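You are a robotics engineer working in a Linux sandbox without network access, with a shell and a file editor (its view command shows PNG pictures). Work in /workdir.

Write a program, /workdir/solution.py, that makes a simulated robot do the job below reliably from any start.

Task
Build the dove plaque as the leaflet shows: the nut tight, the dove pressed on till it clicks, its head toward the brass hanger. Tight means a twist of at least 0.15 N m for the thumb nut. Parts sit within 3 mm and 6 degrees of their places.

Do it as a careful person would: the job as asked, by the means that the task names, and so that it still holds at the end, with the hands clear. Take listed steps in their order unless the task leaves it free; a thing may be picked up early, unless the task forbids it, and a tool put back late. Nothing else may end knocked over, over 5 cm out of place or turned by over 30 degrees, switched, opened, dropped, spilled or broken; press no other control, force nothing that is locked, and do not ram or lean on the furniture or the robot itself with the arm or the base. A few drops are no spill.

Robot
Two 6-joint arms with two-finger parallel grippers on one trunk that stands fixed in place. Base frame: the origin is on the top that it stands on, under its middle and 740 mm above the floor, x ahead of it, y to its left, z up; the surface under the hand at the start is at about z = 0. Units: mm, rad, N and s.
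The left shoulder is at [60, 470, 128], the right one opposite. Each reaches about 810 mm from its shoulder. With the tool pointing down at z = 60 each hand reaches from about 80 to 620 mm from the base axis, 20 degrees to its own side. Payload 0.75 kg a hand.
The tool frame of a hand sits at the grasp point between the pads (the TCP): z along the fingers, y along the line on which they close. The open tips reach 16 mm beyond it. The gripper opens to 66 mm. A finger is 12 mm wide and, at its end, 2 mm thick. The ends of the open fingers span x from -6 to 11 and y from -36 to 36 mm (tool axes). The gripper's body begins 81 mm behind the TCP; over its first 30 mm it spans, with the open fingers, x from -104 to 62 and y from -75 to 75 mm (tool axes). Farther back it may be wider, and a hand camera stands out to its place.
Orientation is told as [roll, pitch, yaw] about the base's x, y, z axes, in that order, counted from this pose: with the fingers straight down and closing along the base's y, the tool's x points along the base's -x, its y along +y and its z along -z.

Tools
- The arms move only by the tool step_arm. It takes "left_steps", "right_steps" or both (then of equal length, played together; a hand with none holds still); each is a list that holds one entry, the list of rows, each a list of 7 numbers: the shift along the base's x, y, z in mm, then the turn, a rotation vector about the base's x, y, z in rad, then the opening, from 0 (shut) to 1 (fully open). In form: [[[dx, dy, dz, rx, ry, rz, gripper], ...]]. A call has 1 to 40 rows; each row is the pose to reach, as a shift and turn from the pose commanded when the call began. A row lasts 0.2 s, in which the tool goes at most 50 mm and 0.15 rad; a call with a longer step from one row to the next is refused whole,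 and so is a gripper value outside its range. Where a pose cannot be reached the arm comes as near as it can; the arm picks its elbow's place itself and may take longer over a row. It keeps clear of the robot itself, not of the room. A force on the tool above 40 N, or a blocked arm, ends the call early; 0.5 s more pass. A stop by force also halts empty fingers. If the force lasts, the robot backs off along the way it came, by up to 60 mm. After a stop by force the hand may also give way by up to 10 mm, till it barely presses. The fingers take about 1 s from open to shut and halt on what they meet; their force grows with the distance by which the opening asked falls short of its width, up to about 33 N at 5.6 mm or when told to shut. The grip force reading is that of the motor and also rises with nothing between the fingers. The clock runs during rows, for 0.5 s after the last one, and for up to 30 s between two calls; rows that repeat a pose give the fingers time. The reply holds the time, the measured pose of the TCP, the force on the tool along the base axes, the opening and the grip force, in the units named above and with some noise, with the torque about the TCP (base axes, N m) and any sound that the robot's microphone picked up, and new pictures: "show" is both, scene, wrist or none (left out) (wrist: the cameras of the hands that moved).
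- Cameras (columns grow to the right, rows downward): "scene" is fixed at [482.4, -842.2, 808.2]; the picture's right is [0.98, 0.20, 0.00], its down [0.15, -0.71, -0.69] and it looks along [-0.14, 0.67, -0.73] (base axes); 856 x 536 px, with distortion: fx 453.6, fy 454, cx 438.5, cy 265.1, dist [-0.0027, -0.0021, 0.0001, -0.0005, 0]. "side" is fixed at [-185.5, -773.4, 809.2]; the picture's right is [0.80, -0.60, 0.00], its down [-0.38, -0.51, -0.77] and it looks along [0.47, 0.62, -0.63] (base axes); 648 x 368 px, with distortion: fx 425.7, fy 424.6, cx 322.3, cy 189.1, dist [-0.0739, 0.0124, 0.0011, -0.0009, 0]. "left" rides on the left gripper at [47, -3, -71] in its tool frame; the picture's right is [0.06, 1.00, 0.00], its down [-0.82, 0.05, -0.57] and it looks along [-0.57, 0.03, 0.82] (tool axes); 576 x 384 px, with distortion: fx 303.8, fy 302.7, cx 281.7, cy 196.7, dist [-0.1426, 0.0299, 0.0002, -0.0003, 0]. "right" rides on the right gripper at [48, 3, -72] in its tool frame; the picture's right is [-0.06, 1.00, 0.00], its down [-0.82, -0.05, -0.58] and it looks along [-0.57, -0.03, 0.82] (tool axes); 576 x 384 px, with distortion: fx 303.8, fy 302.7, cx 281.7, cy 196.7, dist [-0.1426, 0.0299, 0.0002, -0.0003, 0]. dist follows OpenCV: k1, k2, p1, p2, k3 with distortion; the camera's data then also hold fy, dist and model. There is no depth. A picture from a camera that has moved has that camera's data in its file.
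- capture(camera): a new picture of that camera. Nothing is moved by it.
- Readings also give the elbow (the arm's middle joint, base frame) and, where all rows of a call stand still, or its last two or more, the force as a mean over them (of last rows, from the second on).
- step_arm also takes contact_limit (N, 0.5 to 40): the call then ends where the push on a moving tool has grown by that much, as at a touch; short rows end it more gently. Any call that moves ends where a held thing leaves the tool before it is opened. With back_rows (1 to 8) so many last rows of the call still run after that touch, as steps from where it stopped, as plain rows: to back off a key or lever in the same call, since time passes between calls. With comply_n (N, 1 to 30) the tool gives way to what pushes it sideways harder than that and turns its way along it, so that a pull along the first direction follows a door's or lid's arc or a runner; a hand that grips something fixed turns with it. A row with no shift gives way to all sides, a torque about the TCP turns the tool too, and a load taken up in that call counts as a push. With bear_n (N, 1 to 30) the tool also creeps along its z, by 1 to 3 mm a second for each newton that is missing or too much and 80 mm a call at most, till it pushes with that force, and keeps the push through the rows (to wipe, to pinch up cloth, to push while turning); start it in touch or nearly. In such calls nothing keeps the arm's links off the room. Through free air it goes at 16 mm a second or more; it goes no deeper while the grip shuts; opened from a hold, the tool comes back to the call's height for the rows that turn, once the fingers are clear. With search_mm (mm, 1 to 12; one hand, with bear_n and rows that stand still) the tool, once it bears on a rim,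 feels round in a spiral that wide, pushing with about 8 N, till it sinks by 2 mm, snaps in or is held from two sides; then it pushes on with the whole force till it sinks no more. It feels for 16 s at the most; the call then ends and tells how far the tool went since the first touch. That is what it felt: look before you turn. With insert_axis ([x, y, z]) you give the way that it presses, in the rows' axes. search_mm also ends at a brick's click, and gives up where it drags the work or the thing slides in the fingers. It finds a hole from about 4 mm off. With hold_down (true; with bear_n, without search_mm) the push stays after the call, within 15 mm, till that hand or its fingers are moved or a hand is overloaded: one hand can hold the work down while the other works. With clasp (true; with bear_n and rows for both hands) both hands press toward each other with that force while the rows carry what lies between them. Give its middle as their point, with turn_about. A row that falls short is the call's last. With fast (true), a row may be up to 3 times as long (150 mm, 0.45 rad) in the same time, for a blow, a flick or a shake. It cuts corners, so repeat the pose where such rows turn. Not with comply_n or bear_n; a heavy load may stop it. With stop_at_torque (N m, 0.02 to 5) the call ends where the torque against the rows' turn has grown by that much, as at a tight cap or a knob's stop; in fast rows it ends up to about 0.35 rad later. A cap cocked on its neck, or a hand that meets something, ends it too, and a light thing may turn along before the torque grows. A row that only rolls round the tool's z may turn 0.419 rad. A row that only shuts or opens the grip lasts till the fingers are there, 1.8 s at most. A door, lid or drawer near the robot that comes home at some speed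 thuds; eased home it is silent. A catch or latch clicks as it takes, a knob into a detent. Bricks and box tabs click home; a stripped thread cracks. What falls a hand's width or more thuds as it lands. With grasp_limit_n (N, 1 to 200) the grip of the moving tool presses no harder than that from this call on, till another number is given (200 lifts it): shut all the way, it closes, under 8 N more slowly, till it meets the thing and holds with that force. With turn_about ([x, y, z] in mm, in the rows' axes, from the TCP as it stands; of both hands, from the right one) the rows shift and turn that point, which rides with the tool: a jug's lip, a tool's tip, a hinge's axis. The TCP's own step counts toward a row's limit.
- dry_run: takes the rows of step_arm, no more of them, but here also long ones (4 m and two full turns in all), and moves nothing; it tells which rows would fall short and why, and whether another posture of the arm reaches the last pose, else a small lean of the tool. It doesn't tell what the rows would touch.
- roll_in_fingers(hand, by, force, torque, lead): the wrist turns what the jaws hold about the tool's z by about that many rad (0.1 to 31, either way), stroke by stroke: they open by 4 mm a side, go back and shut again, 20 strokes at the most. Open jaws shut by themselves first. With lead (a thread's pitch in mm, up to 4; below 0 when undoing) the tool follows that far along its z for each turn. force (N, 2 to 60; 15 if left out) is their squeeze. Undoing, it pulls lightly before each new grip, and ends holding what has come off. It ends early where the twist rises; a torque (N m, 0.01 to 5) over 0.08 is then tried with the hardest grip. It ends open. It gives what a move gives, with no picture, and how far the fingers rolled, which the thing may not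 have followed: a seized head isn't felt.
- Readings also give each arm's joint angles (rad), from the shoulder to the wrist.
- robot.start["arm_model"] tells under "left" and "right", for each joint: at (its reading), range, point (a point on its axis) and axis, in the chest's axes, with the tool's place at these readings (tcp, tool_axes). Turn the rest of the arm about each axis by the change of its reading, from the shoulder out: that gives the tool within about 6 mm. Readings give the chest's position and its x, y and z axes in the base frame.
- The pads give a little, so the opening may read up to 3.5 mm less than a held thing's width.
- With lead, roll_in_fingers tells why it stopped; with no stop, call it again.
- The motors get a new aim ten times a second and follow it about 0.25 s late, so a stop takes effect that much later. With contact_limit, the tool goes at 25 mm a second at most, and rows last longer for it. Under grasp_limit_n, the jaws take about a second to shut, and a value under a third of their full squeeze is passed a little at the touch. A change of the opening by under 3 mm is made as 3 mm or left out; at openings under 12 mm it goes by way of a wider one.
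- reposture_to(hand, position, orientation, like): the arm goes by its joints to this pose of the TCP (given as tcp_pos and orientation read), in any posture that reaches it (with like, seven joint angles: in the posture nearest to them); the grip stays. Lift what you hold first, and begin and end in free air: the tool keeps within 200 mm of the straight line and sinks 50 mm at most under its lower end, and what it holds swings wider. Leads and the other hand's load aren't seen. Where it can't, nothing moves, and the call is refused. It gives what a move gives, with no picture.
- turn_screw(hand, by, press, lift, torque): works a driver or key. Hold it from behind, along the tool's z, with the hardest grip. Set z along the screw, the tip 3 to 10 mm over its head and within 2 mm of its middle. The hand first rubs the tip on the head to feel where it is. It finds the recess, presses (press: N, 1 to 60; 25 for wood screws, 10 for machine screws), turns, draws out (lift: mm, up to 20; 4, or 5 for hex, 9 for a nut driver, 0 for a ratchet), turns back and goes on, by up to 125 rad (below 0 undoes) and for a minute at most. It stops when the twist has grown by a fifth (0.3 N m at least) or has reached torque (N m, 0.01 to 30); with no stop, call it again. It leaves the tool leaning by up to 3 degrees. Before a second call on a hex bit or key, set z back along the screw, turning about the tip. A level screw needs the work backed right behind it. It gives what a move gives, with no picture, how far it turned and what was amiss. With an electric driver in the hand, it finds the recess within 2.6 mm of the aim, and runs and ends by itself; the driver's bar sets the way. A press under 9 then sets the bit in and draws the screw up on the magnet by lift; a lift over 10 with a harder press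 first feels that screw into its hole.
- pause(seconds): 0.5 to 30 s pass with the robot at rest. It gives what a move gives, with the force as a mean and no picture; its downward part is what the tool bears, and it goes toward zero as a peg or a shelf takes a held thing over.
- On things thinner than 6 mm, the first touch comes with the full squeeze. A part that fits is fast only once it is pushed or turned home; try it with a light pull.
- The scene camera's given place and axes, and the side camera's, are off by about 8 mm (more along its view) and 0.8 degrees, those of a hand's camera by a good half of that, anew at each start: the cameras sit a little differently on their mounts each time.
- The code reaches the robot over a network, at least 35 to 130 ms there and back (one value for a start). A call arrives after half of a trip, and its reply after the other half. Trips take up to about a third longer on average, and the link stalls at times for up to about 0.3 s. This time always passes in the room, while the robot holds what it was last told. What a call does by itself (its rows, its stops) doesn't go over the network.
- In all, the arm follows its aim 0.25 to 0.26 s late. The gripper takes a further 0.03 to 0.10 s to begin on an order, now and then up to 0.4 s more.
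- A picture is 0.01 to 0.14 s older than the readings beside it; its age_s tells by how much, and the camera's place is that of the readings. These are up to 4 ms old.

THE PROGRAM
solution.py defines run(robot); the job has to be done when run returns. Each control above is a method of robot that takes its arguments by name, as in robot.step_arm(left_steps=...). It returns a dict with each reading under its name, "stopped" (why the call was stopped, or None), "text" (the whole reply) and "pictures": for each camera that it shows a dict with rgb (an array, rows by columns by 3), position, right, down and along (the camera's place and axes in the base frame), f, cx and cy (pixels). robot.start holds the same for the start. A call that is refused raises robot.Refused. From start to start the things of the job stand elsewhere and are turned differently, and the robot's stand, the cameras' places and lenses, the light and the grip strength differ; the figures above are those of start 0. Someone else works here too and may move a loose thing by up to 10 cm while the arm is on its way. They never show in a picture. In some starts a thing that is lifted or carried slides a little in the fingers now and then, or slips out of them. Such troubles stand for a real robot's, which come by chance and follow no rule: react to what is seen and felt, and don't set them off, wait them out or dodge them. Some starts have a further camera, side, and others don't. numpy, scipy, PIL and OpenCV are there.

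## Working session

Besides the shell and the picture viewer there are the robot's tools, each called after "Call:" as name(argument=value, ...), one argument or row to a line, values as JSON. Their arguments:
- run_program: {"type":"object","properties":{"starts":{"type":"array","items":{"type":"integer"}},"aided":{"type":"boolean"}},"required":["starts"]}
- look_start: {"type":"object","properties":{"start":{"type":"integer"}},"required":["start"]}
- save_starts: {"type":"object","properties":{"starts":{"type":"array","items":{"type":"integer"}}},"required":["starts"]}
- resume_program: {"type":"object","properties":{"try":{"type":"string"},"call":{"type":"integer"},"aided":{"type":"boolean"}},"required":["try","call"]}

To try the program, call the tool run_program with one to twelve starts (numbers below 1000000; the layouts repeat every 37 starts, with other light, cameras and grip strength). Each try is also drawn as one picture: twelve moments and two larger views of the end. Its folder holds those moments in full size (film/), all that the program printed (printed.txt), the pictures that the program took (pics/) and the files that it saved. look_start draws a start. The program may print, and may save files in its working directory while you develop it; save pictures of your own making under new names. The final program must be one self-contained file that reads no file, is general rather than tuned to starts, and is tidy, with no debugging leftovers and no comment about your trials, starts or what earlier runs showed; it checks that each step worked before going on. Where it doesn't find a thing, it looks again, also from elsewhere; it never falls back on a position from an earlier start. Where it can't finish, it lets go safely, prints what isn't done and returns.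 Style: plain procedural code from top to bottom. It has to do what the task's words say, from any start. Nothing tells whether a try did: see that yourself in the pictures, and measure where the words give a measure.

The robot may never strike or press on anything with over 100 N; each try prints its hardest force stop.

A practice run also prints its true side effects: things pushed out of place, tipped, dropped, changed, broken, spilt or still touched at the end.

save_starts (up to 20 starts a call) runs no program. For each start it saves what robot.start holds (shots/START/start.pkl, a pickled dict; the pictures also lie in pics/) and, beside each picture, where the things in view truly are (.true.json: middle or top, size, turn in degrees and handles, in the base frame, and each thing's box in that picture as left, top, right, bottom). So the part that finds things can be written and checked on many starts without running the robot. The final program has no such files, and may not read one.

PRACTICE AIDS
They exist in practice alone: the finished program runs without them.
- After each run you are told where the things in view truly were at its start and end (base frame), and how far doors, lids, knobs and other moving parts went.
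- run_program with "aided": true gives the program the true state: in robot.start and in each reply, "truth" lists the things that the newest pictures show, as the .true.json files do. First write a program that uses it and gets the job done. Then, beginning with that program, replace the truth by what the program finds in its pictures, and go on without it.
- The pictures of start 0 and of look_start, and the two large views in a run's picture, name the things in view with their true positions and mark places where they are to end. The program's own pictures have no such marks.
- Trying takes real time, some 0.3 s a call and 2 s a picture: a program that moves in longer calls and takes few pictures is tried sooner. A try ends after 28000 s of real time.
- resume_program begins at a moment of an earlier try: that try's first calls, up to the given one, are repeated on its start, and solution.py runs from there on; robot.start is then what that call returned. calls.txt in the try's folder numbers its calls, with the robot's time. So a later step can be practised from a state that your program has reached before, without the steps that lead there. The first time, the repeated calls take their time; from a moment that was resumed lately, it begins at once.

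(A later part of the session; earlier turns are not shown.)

```bash
cd /workdir; mkdir -p tmp; cat > tmp/lay.py <<'E'
import json,pickle,glob,numpy as np,cv2
for s in range(37):
    T={}
    th=json.load(open(f'shots/{s}/pics/000_scene.true.json'))['things']
    d=pickle.load(open(f'shots/{s}/start.pkl','rb'))
    print(s,'L',d['left_tcp_pos'],'R',d['right_tcp_pos'],'chest',d['chest position'],'sh',d['arm_model']['left']['point'][1],d['arm_model']['right']['point'][1],list(d['pictures']), len(th))
    for t in th:
        T.setdefault(t['name'],[]).append((int(t['centre'][0]),int(t['centre'][1]),int(t['yaw'])))
    for k,v in T.items(): print('   ',k,v, [t['size'] for t in th if t['name']==k][0])
E
python3 tmp/lay.py
```

```text
0 L [309.3, 282.2, 311.8] R [285.8, -48.0, 209.4] chest [-0.1, -0.1, 128.0] sh [60.0, 470.0, 0.0] [60.0, -470.0, 0.0] ['scene', 'right', 'left', 'side'] 16
    back plate [(394, 15, -100)] [190.0, 234.0, 61.0]
    long ray [(169, 149, -10), (513, 484, 20), (170, 253, -124), (392, 180, -164), (365, 297, 161), (502, 340, -115)] [107.0, 27.0, 12.0]
    short ray [(336, -285, -13), (290, -160, -61), (195, -183, -179), (301, -358, 112), (542, -207, -98), (193, -372, -4)] [75.0, 21.0, 12.0]
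    clamp disc [(362, -502, -45)] [108.0, 108.0, 18.0]
    thumb nut [(378, -224, -165)] [28.0, 28.0, 11.0]
    wooden dove [(346, 426, -44)] [115.0, 101.0, 18.0]
1 L [382.8, 169.4, 209.7] R [332.3, -121.8, 210.4] chest [-0.0, 0.1, 127.9] sh [60.0, 470.0, 0.0] [60.0, -470.0, 0.0] ['scene', 'right', 'left', 'side'] 16
    back plate [(412, -43, -80)] [190.0, 234.0, 61.0]
    long ray [(234, 1, 116), (183, 351, 171), (238, 162, 179), (406, 108, 8), (405, 198, -151), (434, 286, 18)] [107.0, 27.0, 12.0]
    short ray [(327, -260, -59), (424, -315, 83), (425, -228, 173), (549, -257, 54), (212, -209, 157), (262, -418, -140)] [75.0, 21.0, 12.0]
    clamp disc [(558, -398, -139)] [108.0, 108.0, 18.0]
    thumb nut [(592, -516, 97)] [28.0, 28.0, 11.0]
    wooden dove [(406, 432, -116)] [115.0, 101.0, 18.0]
2 L [286.5, 208.0, 280.8] R [282.7, -63.8, 209.7] chest [0.0, -0.0, 127.9] sh [60.0, 470.0, 0.0] [60.0, -470.0, 0.0] ['scene', 'right', 'left', 'side'] 16
    back plate [(348, -37, -77)] [190.0, 234.0, 61.0]
    long ray [(113, 28, 133), (196, 230, -79), (270, 400, 151), (299, 147, -175), (339, 221, 18), (372, 300, 23)] [107.0, 27.0, 12.0]
    short ray [(182, -69, 146), (338, -471, -83), (372, -216, 18), (301, -384, 141), (514, -163, 125), (493, -262, -177)] [75.0, 21.0, 12.0]
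    clamp disc [(466, -459, -103)] [108.0, 108.0, 18.0]
    thumb nut [(274, -221, -33)] [28.0, 28.0, 11.0]
    wooden dove [(54, 299, -126)] [115.0, 101.0, 18.0]
3 L [334.1, 118.8, 232.8] R [306.9, -177.8, 238.3] chest [0.2, -0.1, 128.1] sh [60.0, 470.0, 0.0] [60.0, -470.0, 0.0] ['scene', 'right', 'left', 'side'] 16
    back plate [(371, -60, -76)] [190.0, 234.0, 61.0]
    long ray [(346, 133, 5), (126, 149, -27), (431, 95, -164), (163, -53, -107), (353, 192, 10), (300, 282, -1)] [107.0, 27.0, 12.0]
    short ray [(210, -216, -58), (421, -196, 2), (354, -498, 137), (181, -421, -94), (282, -341, -15), (379, -336, 83)] [75.0, 21.0, 12.0]
    clamp disc [(661, -425, 24)] [108.0, 108.0, 18.0]
    thumb nut [(448, -448, 8)] [28.0, 28.0, 11.0]
    wooden dove [(103, 303, -149)] [115.0, 101.0, 18.0]
4 L [372.9, 311.9, 253.8] R [340.9, -96.5, 209.8] chest [-0.1, -0.0, 128.1] sh [60.0, 470.0, 0.0] [60.0, -470.0, 0.0] ['scene', 'right', 'left', 'side'] 16
    back plate [(389, -55, -100)] [190.0, 234.0, 61.0]
    long ray [(308, 365, -38), (244, 132, -46), (147, 231, -65), (630, 184, -100), (419, 178, -30), (466, 268, -30)] [107.0, 27.0, 12.0]
    short ray [(247, -256, -69), (176, -61, -17), (121, -255, -22), (383, -255, 123), (464, -436, -91), (307, -173, 171)] [75.0, 21.0, 12.0]
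    clamp disc [(366, -405, -168)] [108.0, 108.0, 18.0]
    thumb nut [(454, -295, -161)] [28.0, 28.0, 11.0]
    wooden dove [(495, 380, -98)] [115.0, 101.0, 18.0]
5 L [335.7, 250.1, 265.9] R [352.4, -33.7, 208.6] chest [-0.0, 0.2, 127.9] sh [60.0, 470.0, 0.0] [60.0, -470.0, 0.0] ['scene', 'right', 'left', 'side'] 16
    back plate [(279, 46, -124)] [190.0, 234.0, 61.0]
    long ray [(351, 505, -14), (195, 298, 178), (304, 389, -41), (421, 161, -33), (309, 210, 0), (359, 278, -35)] [107.0, 27.0, 12.0]
    short ray [(95, 101, -45), (246, -108, -12), (184, -184, 25), (84, -45, 104), (43, -214, -29), (162, -255, -24)] [75.0, 21.0, 12.0]
    clamp disc [(-52, -299, 115)] [108.0, 108.0, 18.0]
    thumb nut [(162, -61, 105)] [28.0, 28.0, 11.0]
    wooden dove [(664, 364, -81)] [115.0, 101.0, 18.0]
6 L [310.4, 172.2, 275.3] R [336.8, -108.2, 210.7] chest [-0.1, -0.1, 128.0] sh [60.0, 470.0, 0.0] [60.0, -470.0, 0.0] ['scene', 'right', 'left', 'side'] 16
    back plate [(387, -11, 73)] [190.0, 234.0, 61.0]
    long ray [(472, 206, -94), (272, 163, 16), (322, 366, -166), (318, 242, -171), (418, 194, 100), (549, 234, 104)] [107.0, 27.0, 12.0]
    short ray [(582, -349, -87), (237, -461, -36), (196, -253, 68), (332, -385, -52), (396, -202, 62), (460, -299, 14)] [75.0, 21.0, 12.0]
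    clamp disc [(567, -535, -142)] [108.0, 108.0, 18.0]
    thumb nut [(189, -116, 170)] [28.0, 28.0, 11.0]
    wooden dove [(502, 426, 70)] [115.0, 101.0, 18.0]
7 L [334.6, 118.4, 209.8] R [264.3, -118.8, 210.7] chest [0.1, -0.1, 128.1] sh [60.0, 470.0, 0.0] [60.0, -470.0, 0.0] ['scene', 'right', 'left', 'side'] 16
    back plate [(432, -114, -87)] [190.0, 234.0, 61.0]
    long ray [(313, 90, 55), (204, 307, 112), (310, 257, -8), (449, 57, -111), (481, 152, 2), (380, 197, 4)] [107.0, 27.0, 12.0]
    short ray [(223, -229, -137), (91, -235, 23), (490, -413, 75), (235, -8, -83), (335, -358, 140), (639, -387, 78)] [75.0, 21.0, 12.0]
    clamp disc [(370, -544, 105)] [108.0, 108.0, 18.0]
    thumb nut [(413, -330, 116)] [28.0, 28.0, 11.0]
    wooden dove [(487, 361, -149)] [115.0, 101.0, 18.0]
8 L [347.8, 420.6, 301.7] R [395.3, -470.5, 204.3] chest [0.1, -0.1, 128.1] sh [60.0, 470.0, 0.0] [60.0, -470.0, 0.0] ['scene', 'right', 'left', 'side'] 16
    back plate [(367, 84, -106)] [190.0, 234.0, 61.0]
    long ray [(276, 248, -23), (448, 510, -28), (257, 344, 143), (454, 229, -34), (569, 358, -95), (408, 404, -130)] [107.0, 27.0, 12.0]
    short ray [(179, -379, -6), (262, -223, -73), (384, -86, -53), (266, -75, -25), (25, -102, -70), (159, -185, 166)] [75.0, 21.0, 12.0]
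    clamp disc [(356, -287, 78)] [108.0, 108.0, 18.0]
    thumb nut [(162, -109, -84)] [28.0, 28.0, 11.0]
    wooden dove [(623, 511, -61)] [115.0, 101.0, 18.0]
9 L [350.5, 332.2, 306.2] R [287.9, -38.8, 233.4] chest [-0.0, -0.0, 127.9] sh [60.0, 470.0, 0.0] [60.0, -470.0, 0.0] ['scene', 'right', 'left', 'side'] 16
    back plate [(378, 37, -79)] [190.0, 234.0, 61.0]
    long ray [(240, 238, -44), (80, 126, -55), (72, 323, 23), (361, 192, 12), (356, 305, 98), (451, 244, -94)] [107.0, 27.0, 12.0]
    short ray [(203, -314, -34), (176, -80, 28), (275, -184, 101), (181, 43, 117), (497, -216, -97), (355, -144, -13)] [75.0, 21.0, 12.0]
    clamp disc [(639, -305, -129)] [108.0, 108.0, 18.0]
    thumb nut [(340, -209, 135)] [28.0, 28.0, 11.0]
    wooden dove [(429, 387, 96)] [115.0, 101.0, 18.0]
10 L [332.1, 124.6, 248.0] R [322.8, -146.6, 255.8] chest [-0.2, 0.3, 128.1] sh [60.0, 470.0, 0.0] [60.0, -470.0, 0.0] ['scene', 'right', 'left', 'side'] 16
    back plate [(302, -60, -88)] [190.0, 234.0, 61.0]
    long ray [(196, 81, 31), (119, 139, -177), (395, 190, -166), (351, 119, 21), (275, 267, 116), (110, 281, -100)] [107.0, 27.0, 12.0]
    short ray [(144, -349, 80), (631, -522, -1), (383, -274, -100), (132, -166, 66), (534, -126, 128), (462, -426, 8)] [75.0, 21.0, 12.0]
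    clamp disc [(613, -380, -87)] [108.0, 108.0, 18.0]
    thumb nut [(323, -351, -174)] [28.0, 28.0, 11.0]
    wooden dove [(426, 307, 90)] [115.0, 101.0, 18.0]
11 L [346.6, 235.0, 255.3] R [289.7, -16.3, 210.0] chest [0.1, 0.0, 127.9] sh [60.0, 470.0, 0.0] [60.0, -470.0, 0.0] ['scene', 'right', 'left', 'side'] 16
    back plate [(212, 25, 84)] [190.0, 234.0, 61.0]
    long ray [(170, 192, 14), (187, 258, 14), (25, 210, 99), (389, 312, 117), (438, 109, -115), (304, 293, 147)] [107.0, 27.0, 12.0]
    short ray [(567, -175, -11), (204, -170, 43), (469, -193, -125), (355, -159, 20), (441, -54, -116), (325, -303, -142)] [75.0, 21.0, 12.0]
    clamp disc [(491, -421, 160)] [108.0, 108.0, 18.0]
    thumb nut [(436, -314, 110)] [28.0, 28.0, 11.0]
    wooden dove [(277, 437, -48)] [115.0, 101.0, 18.0]
12 L [336.4, 249.3, 266.5] R [345.5, -77.0, 210.4] chest [0.0, 0.1, 128.0] sh [60.0, 470.0, 0.0] [60.0, -470.0, 0.0] ['scene', 'right', 'left', 'side'] 16
    back plate [(347, -29, -120)] [190.0, 234.0, 61.0]
    long ray [(146, 212, -70), (250, 245, 55), (265, 404, -121), (361, 135, -18), (371, 199, -16), (434, 239, -10)] [107.0, 27.0, 12.0]
    short ray [(208, -237, 80), (84, -246, 52), (228, -324, 14), (116, -11, -64), (410, -305, -71), (342, -212, -170)] [75.0, 21.0, 12.0]
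    clamp disc [(438, -507, 106)] [108.0, 108.0, 18.0]
    thumb nut [(170, -548, -12)] [28.0, 28.0, 11.0]
    wooden dove [(492, 339, -146)] [115.0, 101.0, 18.0]
13 L [371.4, 457.4, 235.9] R [395.3, -470.0, 204.0] chest [-0.1, -0.1, 127.9] sh [60.0, 470.0, 0.0] [60.0, -470.0, 0.0] ['scene', 'right', 'left', 'side'] 16
    back plate [(350, 13, 2)] [190.0, 234.0, 61.0]
    long ray [(148, 91, -110), (269, 272, -11), (233, 441, 155), (429, 200, -16), (438, 271, -10), (346, 339, 4)] [107.0, 27.0, 12.0]
    short ray [(227, -346, -65), (77, -114, 8), (184, -33, 9), (231, -148, -160), (451, -188, -51), (306, -237, 84)] [75.0, 21.0, 12.0]
    clamp disc [(422, -359, 51)] [108.0, 108.0, 18.0]
    thumb nut [(77, -324, -105)] [28.0, 28.0, 11.0]
    wooden dove [(513, 413, 8)] [115.0, 101.0, 18.0]
14 L [288.3, 206.2, 311.3] R [281.6, -68.5, 247.1] chest [-0.0, -0.0, 128.1] sh [60.0, 470.0, 0.0] [60.0, -470.0, 0.0] ['scene', 'right', 'left', 'side'] 16
    back plate [(402, 28, -102)] [190.0, 234.0, 61.0]
    long ray [(293, 180, -10), (350, 273, 55), (154, 237, 53), (468, 176, -29), (488, 284, -11), (597, 281, 76)] [107.0, 27.0, 12.0]
    short ray [(308, -80, 159), (233, 55, -124), (133, -62, -92), (295, -335, 74), (406, -149, 175), (278, -485, 39)] [75.0, 21.0, 12.0]
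    clamp disc [(78, -284, -97)] [108.0, 108.0, 18.0]
    thumb nut [(411, -376, -24)] [28.0, 28.0, 11.0]
    wooden dove [(514, 441, 174)] [115.0, 101.0, 18.0]
15 L [382.1, 302.4, 253.7] R [352.8, -32.1, 209.0] chest [0.2, -0.2, 128.1] sh [60.0, 470.0, 0.0] [60.0, -470.0, 0.0] ['scene', 'right', 'left', 'side'] 16
    back plate [(349, -12, -101)] [190.0, 234.0, 61.0]
    long ray [(194, 185, -20), (432, 280, -16), (399, 393, 53), (371, 188, -126), (288, 293, 100), (564, 302, 96)] [107.0, 27.0, 12.0]
    short ray [(208, -154, -13), (310, -315, -106), (14, -137, -125), (345, -193, 28), (251, -341, -94), (437, -263, 124)] [75.0, 21.0, 12.0]
    clamp disc [(483, -465, 26)] [108.0, 108.0, 18.0]
    thumb nut [(181, -270, -2)] [28.0, 28.0, 11.0]
    wooden dove [(578, 426, -8)] [115.0, 101.0, 18.0]
16 L [322.6, 266.6, 292.4] R [281.2, -70.0, 209.7] chest [-0.1, 0.1, 128.1] sh [60.0, 470.0, 0.0] [60.0, -470.0, 0.0] ['scene', 'right', 'left', 'side'] 16
    back plate [(339, -45, -80)] [190.0, 234.0, 61.0]
    long ray [(210, 56, -170), (142, 149, 37), (411, 342, -91), (429, 122, 167), (177, 282, 95), (277, 162, -1)] [107.0, 27.0, 12.0]
    short ray [(360, -387, -124), (140, -135, -37), (242, -244, -104), (354, -170, -175), (447, -208, 170), (498, -275, 20)] [75.0, 21.0, 12.0]
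    clamp disc [(604, -400, 56)] [108.0, 108.0, 18.0]
    thumb nut [(352, -289, 115)] [28.0, 28.0, 11.0]
    wooden dove [(249, 450, 5)] [115.0, 101.0, 18.0]
17 L [322.2, 148.1, 236.5] R [327.0, -135.9, 210.1] chest [-0.0, 0.1, 128.1] sh [60.0, 470.0, 0.0] [60.0, -470.0, 0.0] ['scene', 'right', 'left', 'side'] 16
    back plate [(412, -1, -99)] [190.0, 234.0, 61.0]
    long ray [(280, 191, 30), (364, 283, -8), (220, 318, 56), (539, 144, 18), (401, 173, -10), (566, 233, -1)] [107.0, 27.0, 12.0]
    short ray [(359, -203, 66), (483, -151, -164), (227, -208, 108), (208, -451, 82), (197, 18, 60), (527, -533, 18)] [75.0, 21.0, 12.0]
    clamp disc [(329, -361, -168)] [108.0, 108.0, 18.0]
    thumb nut [(475, -256, -46)] [28.0, 28.0, 11.0]
    wooden dove [(541, 408, -58)] [115.0, 101.0, 18.0]
18 L [379.8, 176.3, 210.3] R [280.7, -74.3, 210.5] chest [0.2, -0.1, 128.0] sh [60.0, 470.0, 0.0] [60.0, -470.0, 0.0] ['scene', 'right', 'left', 'side'] 16
    back plate [(328, -56, -104)] [190.0, 234.0, 61.0]
    long ray [(252, 334, -97), (57, 198, 144), (190, 110, -8), (290, 212, -174), (498, 336, -113), (395, 305, 125)] [107.0, 27.0, 12.0]
    short ray [(243, -288, 157), (530, -421, 0), (237, -365, -146), (509, -270, 98), (437, -329, 13), (65, -292, -107)] [75.0, 21.0, 12.0]
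    clamp disc [(380, -545, 30)] [108.0, 108.0, 18.0]
    thumb nut [(413, -227, -76)] [28.0, 28.0, 11.0]
    wooden dove [(390, 473, 85)] [115.0, 101.0, 18.0]
19 L [331.9, 323.4, 295.9] R [351.7, -44.0, 210.2] chest [-0.1, 0.1, 127.9] sh [60.0, 470.0, 0.0] [60.0, -470.0, 0.0] ['scene', 'right', 'left', 'side'] 16
    back plate [(386, 37, 79)] [190.0, 234.0, 61.0]
    long ray [(178, 124, -38), (219, 218, 5), (261, 313, -7), (432, 187, 3), (385, 298, -101), (488, 376, 137)] [107.0, 27.0, 12.0]
    short ray [(241, -423, -6), (195, -239, 67), (122, -313, -54), (566, -310, 129), (277, -160, 69), (340, -245, 102)] [75.0, 21.0, 12.0]
    clamp disc [(450, -385, 89)] [108.0, 108.0, 18.0]
    thumb nut [(485, -152, 50)] [28.0, 28.0, 11.0]
    wooden dove [(266, 453, -16)] [115.0, 101.0, 18.0]
20 L [324.8, 141.5, 210.7] R [329.1, -132.5, 240.7] chest [0.0, -0.1, 128.1] sh [60.0, 470.0, 0.0] [60.0, -470.0, 0.0] ['scene', 'right', 'left', 'side'] 16
    back plate [(213, -64, 96)] [190.0, 234.0, 61.0]
    long ray [(187, 128, -158), (103, 311, 33), (183, 200, -8), (322, 131, -26), (480, 91, -80), (400, 197, -1)] [107.0, 27.0, 12.0]
    short ray [(198, -258, 91), (276, -267, -124), (306, -427, 133), (357, -326, -162), (193, -359, -96), (56, -258, -64)] [75.0, 21.0, 12.0]
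    clamp disc [(322, -567, 49)] [108.0, 108.0, 18.0]
    thumb nut [(185, -473, 117)] [28.0, 28.0, 11.0]
    wooden dove [(279, 387, 133)] [115.0, 101.0, 18.0]
21 L [330.5, 128.5, 232.5] R [310.2, -171.3, 284.8] chest [-0.1, -0.0, 128.1] sh [60.0, 470.0, 0.0] [60.0, -470.0, 0.0] ['scene', 'right', 'left', 'side'] 16
    back plate [(370, -193, -3)] [190.0, 234.0, 61.0]
    long ray [(222, 10, 82), (379, 5, -38), (236, 119, -169), (376, 136, 33), (515, 26, -92), (174, 252, -34)] [107.0, 27.0, 12.0]
    short ray [(361, -392, 21), (174, -114, -80), (197, -192, -2), (195, -260, -135), (454, -561, -150), (159, -374, 86)] [75.0, 21.0, 12.0]
    clamp disc [(265, -562, 150)] [108.0, 108.0, 18.0]
    thumb nut [(285, -353, -147)] [28.0, 28.0, 11.0]
    wooden dove [(459, 288, -100)] [115.0, 101.0, 18.0]
22 L [362.9, 208.8, 211.2] R [334.6, -115.4, 211.1] chest [-0.1, -0.0, 128.0] sh [60.0, 470.0, 0.0] [60.0, -470.0, 0.0] ['scene', 'right', 'left', 'side'] 16
    back plate [(464, -108, 180)] [190.0, 234.0, 61.0]
    long ray [(296, 146, 156), (270, -48, 139), (362, 225, -17), (504, 66, 169), (265, 329, 125), (491, 220, 66)] [107.0, 27.0, 12.0]
    short ray [(532, -318, 86), (368, -454, -145), (311, -296, -120), (229, -338, -146), (287, -149, 10), (389, -368, 6)] [75.0, 21.0, 12.0]
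    clamp disc [(473, -568, -10)] [108.0, 108.0, 18.0]
    thumb nut [(383, -310, -28)] [28.0, 28.0, 11.0]
    wooden dove [(477, 378, -63)] [115.0, 101.0, 18.0]
23 L [304.1, 181.8, 247.7] R [280.4, -72.3, 209.4] chest [0.1, -0.0, 128.1] sh [60.0, 470.0, 0.0] [60.0, -470.0, 0.0] ['scene', 'right', 'left', 'side'] 16
    back plate [(338, -24, -103)] [190.0, 234.0, 61.0]
    long ray [(217, 195, 105), (632, 249, 23), (246, 304, -32), (388, 147, -33), (501, 186, -14), (499, 286, -16)] [107.0, 27.0, 12.0]
    short ray [(134, 29, -89), (110, -101, 142), (101, -257, 166), (200, -274, -47), (396, -253, -109), (151, -366, 173)] [75.0, 21.0, 12.0]
    clamp disc [(365, -440, 126)] [108.0, 108.0, 18.0]
    thumb nut [(305, -216, -162)] [28.0, 28.0, 11.0]
    wooden dove [(323, 429, -114)] [115.0, 101.0, 18.0]
24 L [294.4, 197.3, 298.1] R [282.5, -67.1, 246.8] chest [-0.0, -0.0, 127.9] sh [60.0, 470.0, 0.0] [60.0, -470.0, 0.0] ['scene', 'right', 'left', 'side'] 16
    back plate [(334, -3, -94)] [190.0, 234.0, 61.0]
    long ray [(154, 84, 31), (243, 409, 162), (230, 187, 170), (362, 146, 22), (403, 221, -4), (275, 296, 1)] [107.0, 27.0, 12.0]
    short ray [(485, -413, -56), (54, -271, 39), (207, -212, -80), (392, -461, 123), (329, -299, 145), (446, -308, -20)] [75.0, 21.0, 12.0]
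    clamp disc [(221, -511, 177)] [108.0, 108.0, 18.0]
    thumb nut [(77, -55, 36)] [28.0, 28.0, 11.0]
    wooden dove [(400, 398, 88)] [115.0, 101.0, 18.0]
25 L [374.2, 187.4, 210.8] R [328.8, -132.6, 210.3] chest [-0.1, -0.1, 128.0] sh [60.0, 470.0, 0.0] [60.0, -470.0, 0.0] ['scene', 'right', 'left', 'side'] 16
    back plate [(378, -95, -85)] [190.0, 234.0, 61.0]
    long ray [(126, -70, -80), (247, 61, 53), (223, 251, 66), (458, 117, -84), (387, 87, -87), (366, 178, -176)] [107.0, 27.0, 12.0]
    short ray [(206, -253, 89), (274, -342, -11), (283, -438, 21), (340, -237, -9), (339, -516, -125), (392, -309, 3)] [75.0, 21.0, 12.0]
    clamp disc [(524, -441, -75)] [108.0, 108.0, 18.0]
    thumb nut [(158, -380, -83)] [28.0, 28.0, 11.0]
    wooden dove [(495, 320, -61)] [115.0, 101.0, 18.0]
26 L [273.8, 225.5, 330.7] R [349.0, -57.8, 209.0] chest [-0.0, -0.2, 127.8] sh [60.0, 470.0, 0.0] [60.0, -470.0, 0.0] ['scene', 'right', 'left', 'side'] 16
    back plate [(403, 33, -100)] [190.0, 234.0, 61.0]
    long ray [(223, 114, -147), (146, 291, -93), (315, 373, -46), (478, 191, 125), (337, 244, 50), (563, 301, -28)] [107.0, 27.0, 12.0]
    short ray [(228, -87, 170), (452, -145, -98), (140, -223, 111), (377, -113, -6), (346, -312, 151), (412, -227, -178)] [75.0, 21.0, 12.0]
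    clamp disc [(392, -460, -69)] [108.0, 108.0, 18.0]
    thumb nut [(178, -326, -137)] [28.0, 28.0, 11.0]
    wooden dove [(570, 452, 36)] [115.0, 101.0, 18.0]
27 L [303.2, 183.9, 259.5] R [284.0, -60.2, 252.4] chest [-0.0, -0.1, 128.0] sh [60.0, 470.0, 0.0] [60.0, -470.0, 0.0] ['scene', 'right', 'left', 'side'] 16
    back plate [(236, -13, -102)] [190.0, 234.0, 61.0]
    long ray [(48, 105, -145), (80, 329, -26), (235, 318, 1), (369, 138, -150), (401, 325, -36), (281, 254, 177)] [107.0, 27.0, 12.0]
    short ray [(340, -177, -18), (-44, -158, -52), (325, -451, 83), (252, -186, 105), (33, -346, -11), (472, -285, 2)] [75.0, 21.0, 12.0]
    clamp disc [(209, -371, 97)] [108.0, 108.0, 18.0]
    thumb nut [(160, -248, -113)] [28.0, 28.0, 11.0]
    wooden dove [(446, 464, 23)] [115.0, 101.0, 18.0]
28 L [297.1, 194.1, 283.9] R [347.6, -68.6, 210.2] chest [-0.0, 0.0, 127.9] sh [60.0, 470.0, 0.0] [60.0, -470.0, 0.0] ['scene', 'right', 'left', 'side'] 16
    back plate [(472, -29, 85)] [190.0, 234.0, 61.0]
    long ray [(338, 178, -26), (243, 162, -85), (153, 231, -113), (494, 162, -163), (581, 300, -63), (356, 302, 29)] [107.0, 27.0, 12.0]
    short ray [(251, -230, 89), (315, -407, 1), (202, -284, 116), (584, -372, 2), (346, -316, 25), (408, -209, -131)] [75.0, 21.0, 12.0]
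    clamp disc [(459, -436, 85)] [108.0, 108.0, 18.0]
    thumb nut [(608, -537, 47)] [28.0, 28.0, 11.0]
    wooden dove [(523, 459, 80)] [115.0, 101.0, 18.0]
29 L [287.0, 209.2, 291.1] R [287.5, -36.0, 209.2] chest [-0.1, 0.0, 127.9] sh [60.0, 470.0, 0.0] [60.0, -470.0, 0.0] ['scene', 'right', 'left', 'side'] 16
    back plate [(320, -53, -104)] [190.0, 234.0, 61.0]
    long ray [(565, 207, 59), (199, 211, -19), (220, 322, 63), (443, 62, 1), (328, 119, -154), (441, 179, -25)] [107.0, 27.0, 12.0]
    short ray [(327, -386, -14), (208, -168, -170), (286, -279, -129), (114, -10, -73), (211, -435, 28), (122, -260, 50)] [75.0, 21.0, 12.0]
    clamp disc [(400, -515, 132)] [108.0, 108.0, 18.0]
    thumb nut [(301, -197, 169)] [28.0, 28.0, 11.0]
    wooden dove [(392, 399, 16)] [115.0, 101.0, 18.0]
30 L [391.7, 346.7, 265.7] R [283.0, -62.7, 242.7] chest [-0.0, -0.0, 128.1] sh [60.0, 470.0, 0.0] [60.0, -470.0, 0.0] ['scene', 'right', 'left', 'side'] 16
    back plate [(214, 6, -177)] [190.0, 234.0, 61.0]
    long ray [(360, 182, -2), (310, 229, 1), (249, 293, -154), (500, 135, -79), (387, 304, 37), (572, 336, 74)] [107.0, 27.0, 12.0]
    short ray [(381, 98, 25), (205, -241, 146), (160, -355, -93), (403, -66, 105), (518, 0, -88), (303, -229, 98)] [75.0, 21.0, 12.0]
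    clamp disc [(456, -519, -118)] [108.0, 108.0, 18.0]
    thumb nut [(311, -452, -65)] [28.0, 28.0, 11.0]
    wooden dove [(438, 489, -64)] [115.0, 101.0, 18.0]
31 L [370.8, 193.6, 210.7] R [268.9, -109.3, 266.0] chest [-0.0, -0.1, 127.8] sh [60.0, 470.0, 0.0] [60.0, -470.0, 0.0] ['scene', 'right', 'left', 'side'] 16
    back plate [(350, -81, -98)] [190.0, 234.0, 61.0]
    long ray [(309, 191, -41), (137, 64, 137), (383, 450, -4), (436, 92, -2), (577, 160, -136), (302, 93, -25)] [107.0, 27.0, 12.0]
    short ray [(247, -219, -121), (238, -377, -111), (98, -304, -160), (407, -252, 18), (315, -551, -88), (319, -329, -150)] [75.0, 21.0, 12.0]
    clamp disc [(429, -451, 172)] [108.0, 108.0, 18.0]
    thumb nut [(272, -465, -179)] [28.0, 28.0, 11.0]
    wooden dove [(381, 313, -15)] [115.0, 101.0, 18.0]
32 L [312.9, 168.0, 260.3] R [333.5, -119.6, 252.1] chest [0.1, -0.1, 128.1] sh [60.0, 470.0, 0.0] [60.0, -470.0, 0.0] ['scene', 'right', 'left', 'side'] 16
    back plate [(392, -81, -85)] [190.0, 234.0, 61.0]
    long ray [(146, 13, 152), (234, 207, 150), (329, 265, -68), (429, 86, -141), (286, 78, 4), (215, 312, -13)] [107.0, 27.0, 12.0]
    short ray [(359, -329, 22), (304, -396, 17), (380, -241, 2), (530, -277, -61), (467, -265, 80), (337, -524, -58)] [75.0, 21.0, 12.0]
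    clamp disc [(206, -234, 172)] [108.0, 108.0, 18.0]
    thumb nut [(431, -496, -2)] [28.0, 28.0, 11.0]
    wooden dove [(557, 364, -159)] [115.0, 101.0, 18.0]
33 L [325.7, 263.8, 248.7] R [346.1, -74.9, 210.4] chest [-0.1, 0.1, 127.9] sh [60.0, 470.0, 0.0] [60.0, -470.0, 0.0] ['scene', 'right', 'left', 'side'] 16
    back plate [(236, 3, 24)] [190.0, 234.0, 61.0]
    long ray [(330, 318, -166), (192, 183, 16), (94, 258, -5), (416, 96, 13), (311, 246, -13), (445, 222, 89)] [107.0, 27.0, 12.0]
    short ray [(322, -266, -147), (122, -277, -7), (582, -350, -79), (433, -267, 56), (420, 12, 126), (425, -163, 162)] [75.0, 21.0, 12.0]
    clamp disc [(464, -464, -40)] [108.0, 108.0, 18.0]
    thumb nut [(515, -316, -63)] [28.0, 28.0, 11.0]
    wooden dove [(251, 423, 67)] [115.0, 101.0, 18.0]
34 L [345.5, 78.6, 210.8] R [308.5, -174.4, 248.8] chest [0.2, -0.0, 127.8] sh [60.0, 470.0, 0.0] [60.0, -470.0, 0.0] ['scene', 'right', 'left', 'side'] 16
    back plate [(351, -120, 86)] [190.0, 234.0, 61.0]
    long ray [(217, 73, -61), (282, 190, -7), (399, 63, 176), (417, 183, 77), (285, 305, -150), (544, 110, -62)] [107.0, 27.0, 12.0]
    short ray [(235, -360, -131), (296, -619, -38), (27, -274, 177), (502, -86, -101), (158, -190, -64), (376, -331, -138)] [75.0, 21.0, 12.0]
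    clamp disc [(358, -465, -73)] [108.0, 108.0, 18.0]
    thumb nut [(199, -49, 24)] [28.0, 28.0, 11.0]
    wooden dove [(505, 345, -171)] [115.0, 101.0, 18.0]
35 L [338.7, 104.2, 210.1] R [328.5, -133.0, 210.7] chest [-0.1, 0.1, 128.0] sh [60.0, 470.0, 0.0] [60.0, -470.0, 0.0] ['scene', 'right', 'left', 'side'] 16
    back plate [(377, -27, -90)] [190.0, 234.0, 61.0]
    long ray [(244, 123, 9), (280, 364, 3), (215, 29, -84), (358, 300, 6), (429, 199, 166), (404, 124, -9)] [107.0, 27.0, 12.0]
    short ray [(438, -167, 175), (204, -328, -39), (288, -368, -88), (204, -105, -52), (445, -228, 7), (302, -179, -177)] [75.0, 21.0, 12.0]
    clamp disc [(469, -373, -116)] [108.0, 108.0, 18.0]
    thumb nut [(246, -264, 180)] [28.0, 28.0, 11.0]
    wooden dove [(438, 411, -63)] [115.0, 101.0, 18.0]
36 L [327.6, 135.5, 261.9] R [316.9, -159.3, 257.7] chest [-0.0, -0.0, 128.2] sh [60.0, 470.0, 0.0] [60.0, -470.0, 0.0] ['scene', 'right', 'left', 'side'] 16
    back plate [(386, -152, -93)] [190.0, 234.0, 61.0]
    long ray [(446, 121, 12), (230, 12, -4), (465, 260, -3), (481, 55, -11), (414, -19, 174), (191, 240, -4)] [107.0, 27.0, 12.0]
    short ray [(139, -299, 178), (220, -320, -64), (259, -478, 60), (371, -500, 16), (233, -592, 29), (329, -340, 95)] [75.0, 21.0, 12.0]
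    clamp disc [(426, -609, -13)] [108.0, 108.0, 18.0]
    thumb nut [(495, -350, -60)] [28.0, 28.0, 11.0]
    wooden dove [(398, 388, -41)] [115.0, 101.0, 18.0]
```

```bash
cd /workdir; cat > tmp/mont.py <<'E'
import pickle,numpy as np,cv2,sys
def mont(starts,cam,name,cols=3,sc=0.75):
    ims=[]
    for s in starts:
        d=pickle.load(open(f'shots/{s}/start.pkl','rb'))
        im=cv2.cvtColor(d['pictures'][cam]['rgb'],cv2.COLOR_RGB2BGR)
        im=cv2.resize(im,None,fx=sc,fy=sc,interpolation=cv2.INTER_AREA)
        cv2.putText(im,str(s),(5,20),0,0.7,(0,255,255),2)
        ims.append(im)
    H=max(i.shape[0] for i in ims);W=max(i.shape[1] for i in ims)
    ims=[cv2.copyMakeBorder(i,0,H-i.shape[0],0,W-i.shape[1],0) for i in ims]
    while len(ims)%cols: ims.append(ims[0]*0)
    cv2.imwrite(name,np.vstack([np.hstack(ims[i:i+cols]) for i in range(0,len(ims),cols)]))
mont(range(1,13),'scene','tmp/m_scene1.png')
mont(range(13,25),'scene','tmp/m_scene2.png')
mont(range(1,13),'right','tmp/m_right1.png',sc=1)
mont(range(1,13),'left','tmp/m_left1.png',sc=1)
mont(range(1,13),'side','tmp/m_side1.png',sc=1)
for s in range(37):
    d=pickle.load(open(f'shots/{s}/start.pkl','rb'))
    print(s,[(c,p['rgb'].shape[:2],round(p['f']),np.round(p['position']).tolist()) for c,p in d['pictures'].items() if c in('scene','side')],[(p['rgb'].shape[:2],round(p['f'])) for c,p in d['pictures'].items() if c in('left','right')])
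E
python3 tmp/mont.py
```

```text
0 [('scene', (536, 856), 454, [482.0, -842.0, 808.0]), ('side', (368, 648), 426, [-186.0, -773.0, 809.0])] [((384, 576), 304), ((384, 576), 304)]
1 [('scene', (536, 856), 731, [-230.0, -907.0, 1123.0]), ('side', (368, 648), 446, [567.0, -1171.0, 944.0])] [((384, 576), 304), ((384, 576), 304)]
2 [('scene', (536, 856), 603, [-424.0, 524.0, 662.0]), ('side', (368, 648), 343, [604.0, -878.0, 662.0])] [((384, 576), 304), ((384, 576), 304)]
3 [('scene', (536, 856), 592, [-418.0, 439.0, 760.0]), ('side', (368, 648), 473, [-489.0, 1206.0, 1174.0])] [((384, 576), 304), ((384, 576), 304)]
4 [('scene', (536, 856), 731, [-701.0, -709.0, 1483.0]), ('side', (368, 648), 345, [576.0, 607.0, 928.0])] [((384, 576), 304), ((384, 576), 304)]
5 [('scene', (536, 856), 506, [-468.0, -379.0, 808.0]), ('side', (368, 648), 473, [-951.0, -729.0, 1262.0])] [((384, 576), 304), ((384, 576), 304)]
6 [('scene', (536, 856), 731, [-572.0, 1098.0, 1338.0]), ('side', (368, 648), 292, [646.0, -594.0, 1085.0])] [((384, 576), 304), ((384, 576), 304)]
7 [('scene', (536, 856), 471, [400.0, 535.0, 948.0]), ('side', (368, 648), 473, [-156.0, -1066.0, 1531.0])] [((384, 576), 304), ((384, 576), 304)]
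8 [('scene', (536, 856), 602, [-404.0, -450.0, 716.0]), ('side', (368, 648), 473, [-898.0, -858.0, 1106.0])] [((384, 576), 304), ((384, 576), 304)]
9 [('scene', (536, 856), 731, [-229.0, -994.0, 1022.0]), ('side', (368, 648), 374, [527.0, -799.0, 809.0])] [((384, 576), 304), ((384, 576), 304)]
10 [('scene', (536, 856), 616, [328.0, -1000.0, 719.0]), ('side', (368, 648), 473, [-1155.0, 1175.0, 1375.0])] [((384, 576), 304), ((384, 576), 304)]
11 [('scene', (536, 856), 731, [-849.0, 985.0, 1213.0]), ('side', (368, 648), 473, [-434.0, 581.0, 730.0])] [((384, 576), 304), ((384, 576), 304)]
12 [('scene', (536, 856), 731, [-573.0, -967.0, 1489.0]), ('side', (368, 648), 473, [681.0, 1101.0, 1489.0])] [((384, 576), 304), ((384, 576), 304)]
13 [('scene', (536, 856), 688, [-326.0, -521.0, 1255.0]), ('side', (368, 648), 329, [44.0, 565.0, 965.0])] [((384, 576), 304), ((384, 576), 304)]
14 [('scene', (536, 856), 708, [-319.0, -623.0, 1258.0]), ('side', (368, 648), 438, [-41.0, 546.0, 1014.0])] [((384, 576), 304), ((384, 576), 304)]
15 [('scene', (536, 856), 731, [-685.0, -1140.0, 1328.0]), ('side', (368, 648), 392, [-200.0, -518.0, 1066.0])] [((384, 576), 304), ((384, 576), 304)]
16 [('scene', (536, 856), 731, [-590.0, 727.0, 1028.0]), ('side', (368, 648), 366, [674.0, -777.0, 819.0])] [((384, 576), 304), ((384, 576), 304)]
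17 [('scene', (536, 856), 508, [230.0, -870.0, 833.0]), ('side', (368, 648), 473, [-522.0, -1682.0, 1594.0])] [((384, 576), 304), ((384, 576), 304)]
18 [('scene', (536, 856), 696, [-158.0, -913.0, 1215.0]), ('side', (368, 648), 307, [533.0, -836.0, 835.0])] [((384, 576), 304), ((384, 576), 304)]
19 [('scene', (536, 856), 537, [-80.0, -645.0, 876.0]), ('side', (368, 648), 393, [507.0, -713.0, 1290.0])] [((384, 576), 304), ((384, 576), 304)]
20 [('scene', (536, 856), 459, [300.0, -909.0, 838.0]), ('side', (368, 648), 400, [-211.0, 649.0, 839.0])] [((384, 576), 304), ((384, 576), 304)]
21 [('scene', (536, 856), 499, [463.0, -959.0, 682.0]), ('side', (368, 648), 473, [-34.0, 878.0, 1026.0])] [((384, 576), 304), ((384, 576), 304)]
22 [('scene', (536, 856), 472, [564.0, -938.0, 735.0]), ('side', (368, 648), 380, [164.0, 619.0, 937.0])] [((384, 576), 304), ((384, 576), 304)]
23 [('scene', (536, 856), 543, [122.0, 623.0, 985.0]), ('side', (368, 648), 291, [407.0, -602.0, 991.0])] [((384, 576), 304), ((384, 576), 304)]
24 [('scene', (536, 856), 731, [-466.0, -1158.0, 1309.0]), ('side', (368, 648), 334, [418.0, -835.0, 752.0])] [((384, 576), 304), ((384, 576), 304)]
25 [('scene', (536, 856), 719, [460.0, -1148.0, 944.0]), ('side', (368, 648), 473, [-526.0, -1211.0, 1177.0])] [((384, 576), 304), ((384, 576), 304)]
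26 [('scene', (536, 856), 680, [750.0, 871.0, 1222.0]), ('side', (368, 648), 473, [-713.0, -718.0, 1516.0])] [((384, 576), 304), ((384, 576), 304)]
27 [('scene', (536, 856), 646, [-399.0, -425.0, 791.0]), ('side', (368, 648), 473, [-484.0, -1142.0, 1248.0])] [((384, 576), 304), ((384, 576), 304)]
28 [('scene', (536, 856), 731, [-91.0, -835.0, 1304.0]), ('side', (368, 648), 304, [726.0, -542.0, 1027.0])] [((384, 576), 304), ((384, 576), 304)]
29 [('scene', (536, 856), 731, [-102.0, 936.0, 1192.0]), ('side', (368, 648), 473, [-551.0, -736.0, 1140.0])] [((384, 576), 304), ((384, 576), 304)]
30 [('scene', (536, 856), 729, [-217.0, 490.0, 1025.0]), ('side', (368, 648), 473, [-109.0, -858.0, 1295.0])] [((384, 576), 304), ((384, 576), 304)]
31 [('scene', (536, 856), 620, [-305.0, 592.0, 761.0]), ('side', (368, 648), 473, [-200.0, -893.0, 1163.0])] [((384, 576), 304), ((384, 576), 304)]
32 [('scene', (536, 856), 672, [-200.0, -721.0, 1218.0]), ('side', (368, 648), 456, [436.0, -1162.0, 951.0])] [((384, 576), 304), ((384, 576), 304)]
33 [('scene', (536, 856), 536, [-288.0, 394.0, 934.0]), ('side', (368, 648), 473, [-483.0, -955.0, 1516.0])] [((384, 576), 304), ((384, 576), 304)]
34 [('scene', (536, 856), 731, [-874.0, -1200.0, 1128.0]), ('side', (368, 648), 473, [-343.0, 1079.0, 1424.0])] [((384, 576), 304), ((384, 576), 304)]
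35 [('scene', (536, 856), 731, [-196.0, 707.0, 1262.0]), ('side', (368, 648), 473, [-793.0, 1611.0, 1393.0])] [((384, 576), 304), ((384, 576), 304)]
36 [('scene', (536, 856), 731, [-348.0, -833.0, 1253.0]), ('side', (368, 648), 417, [-87.0, 548.0, 991.0])] [((384, 576), 304), ((384, 576), 304)]
```

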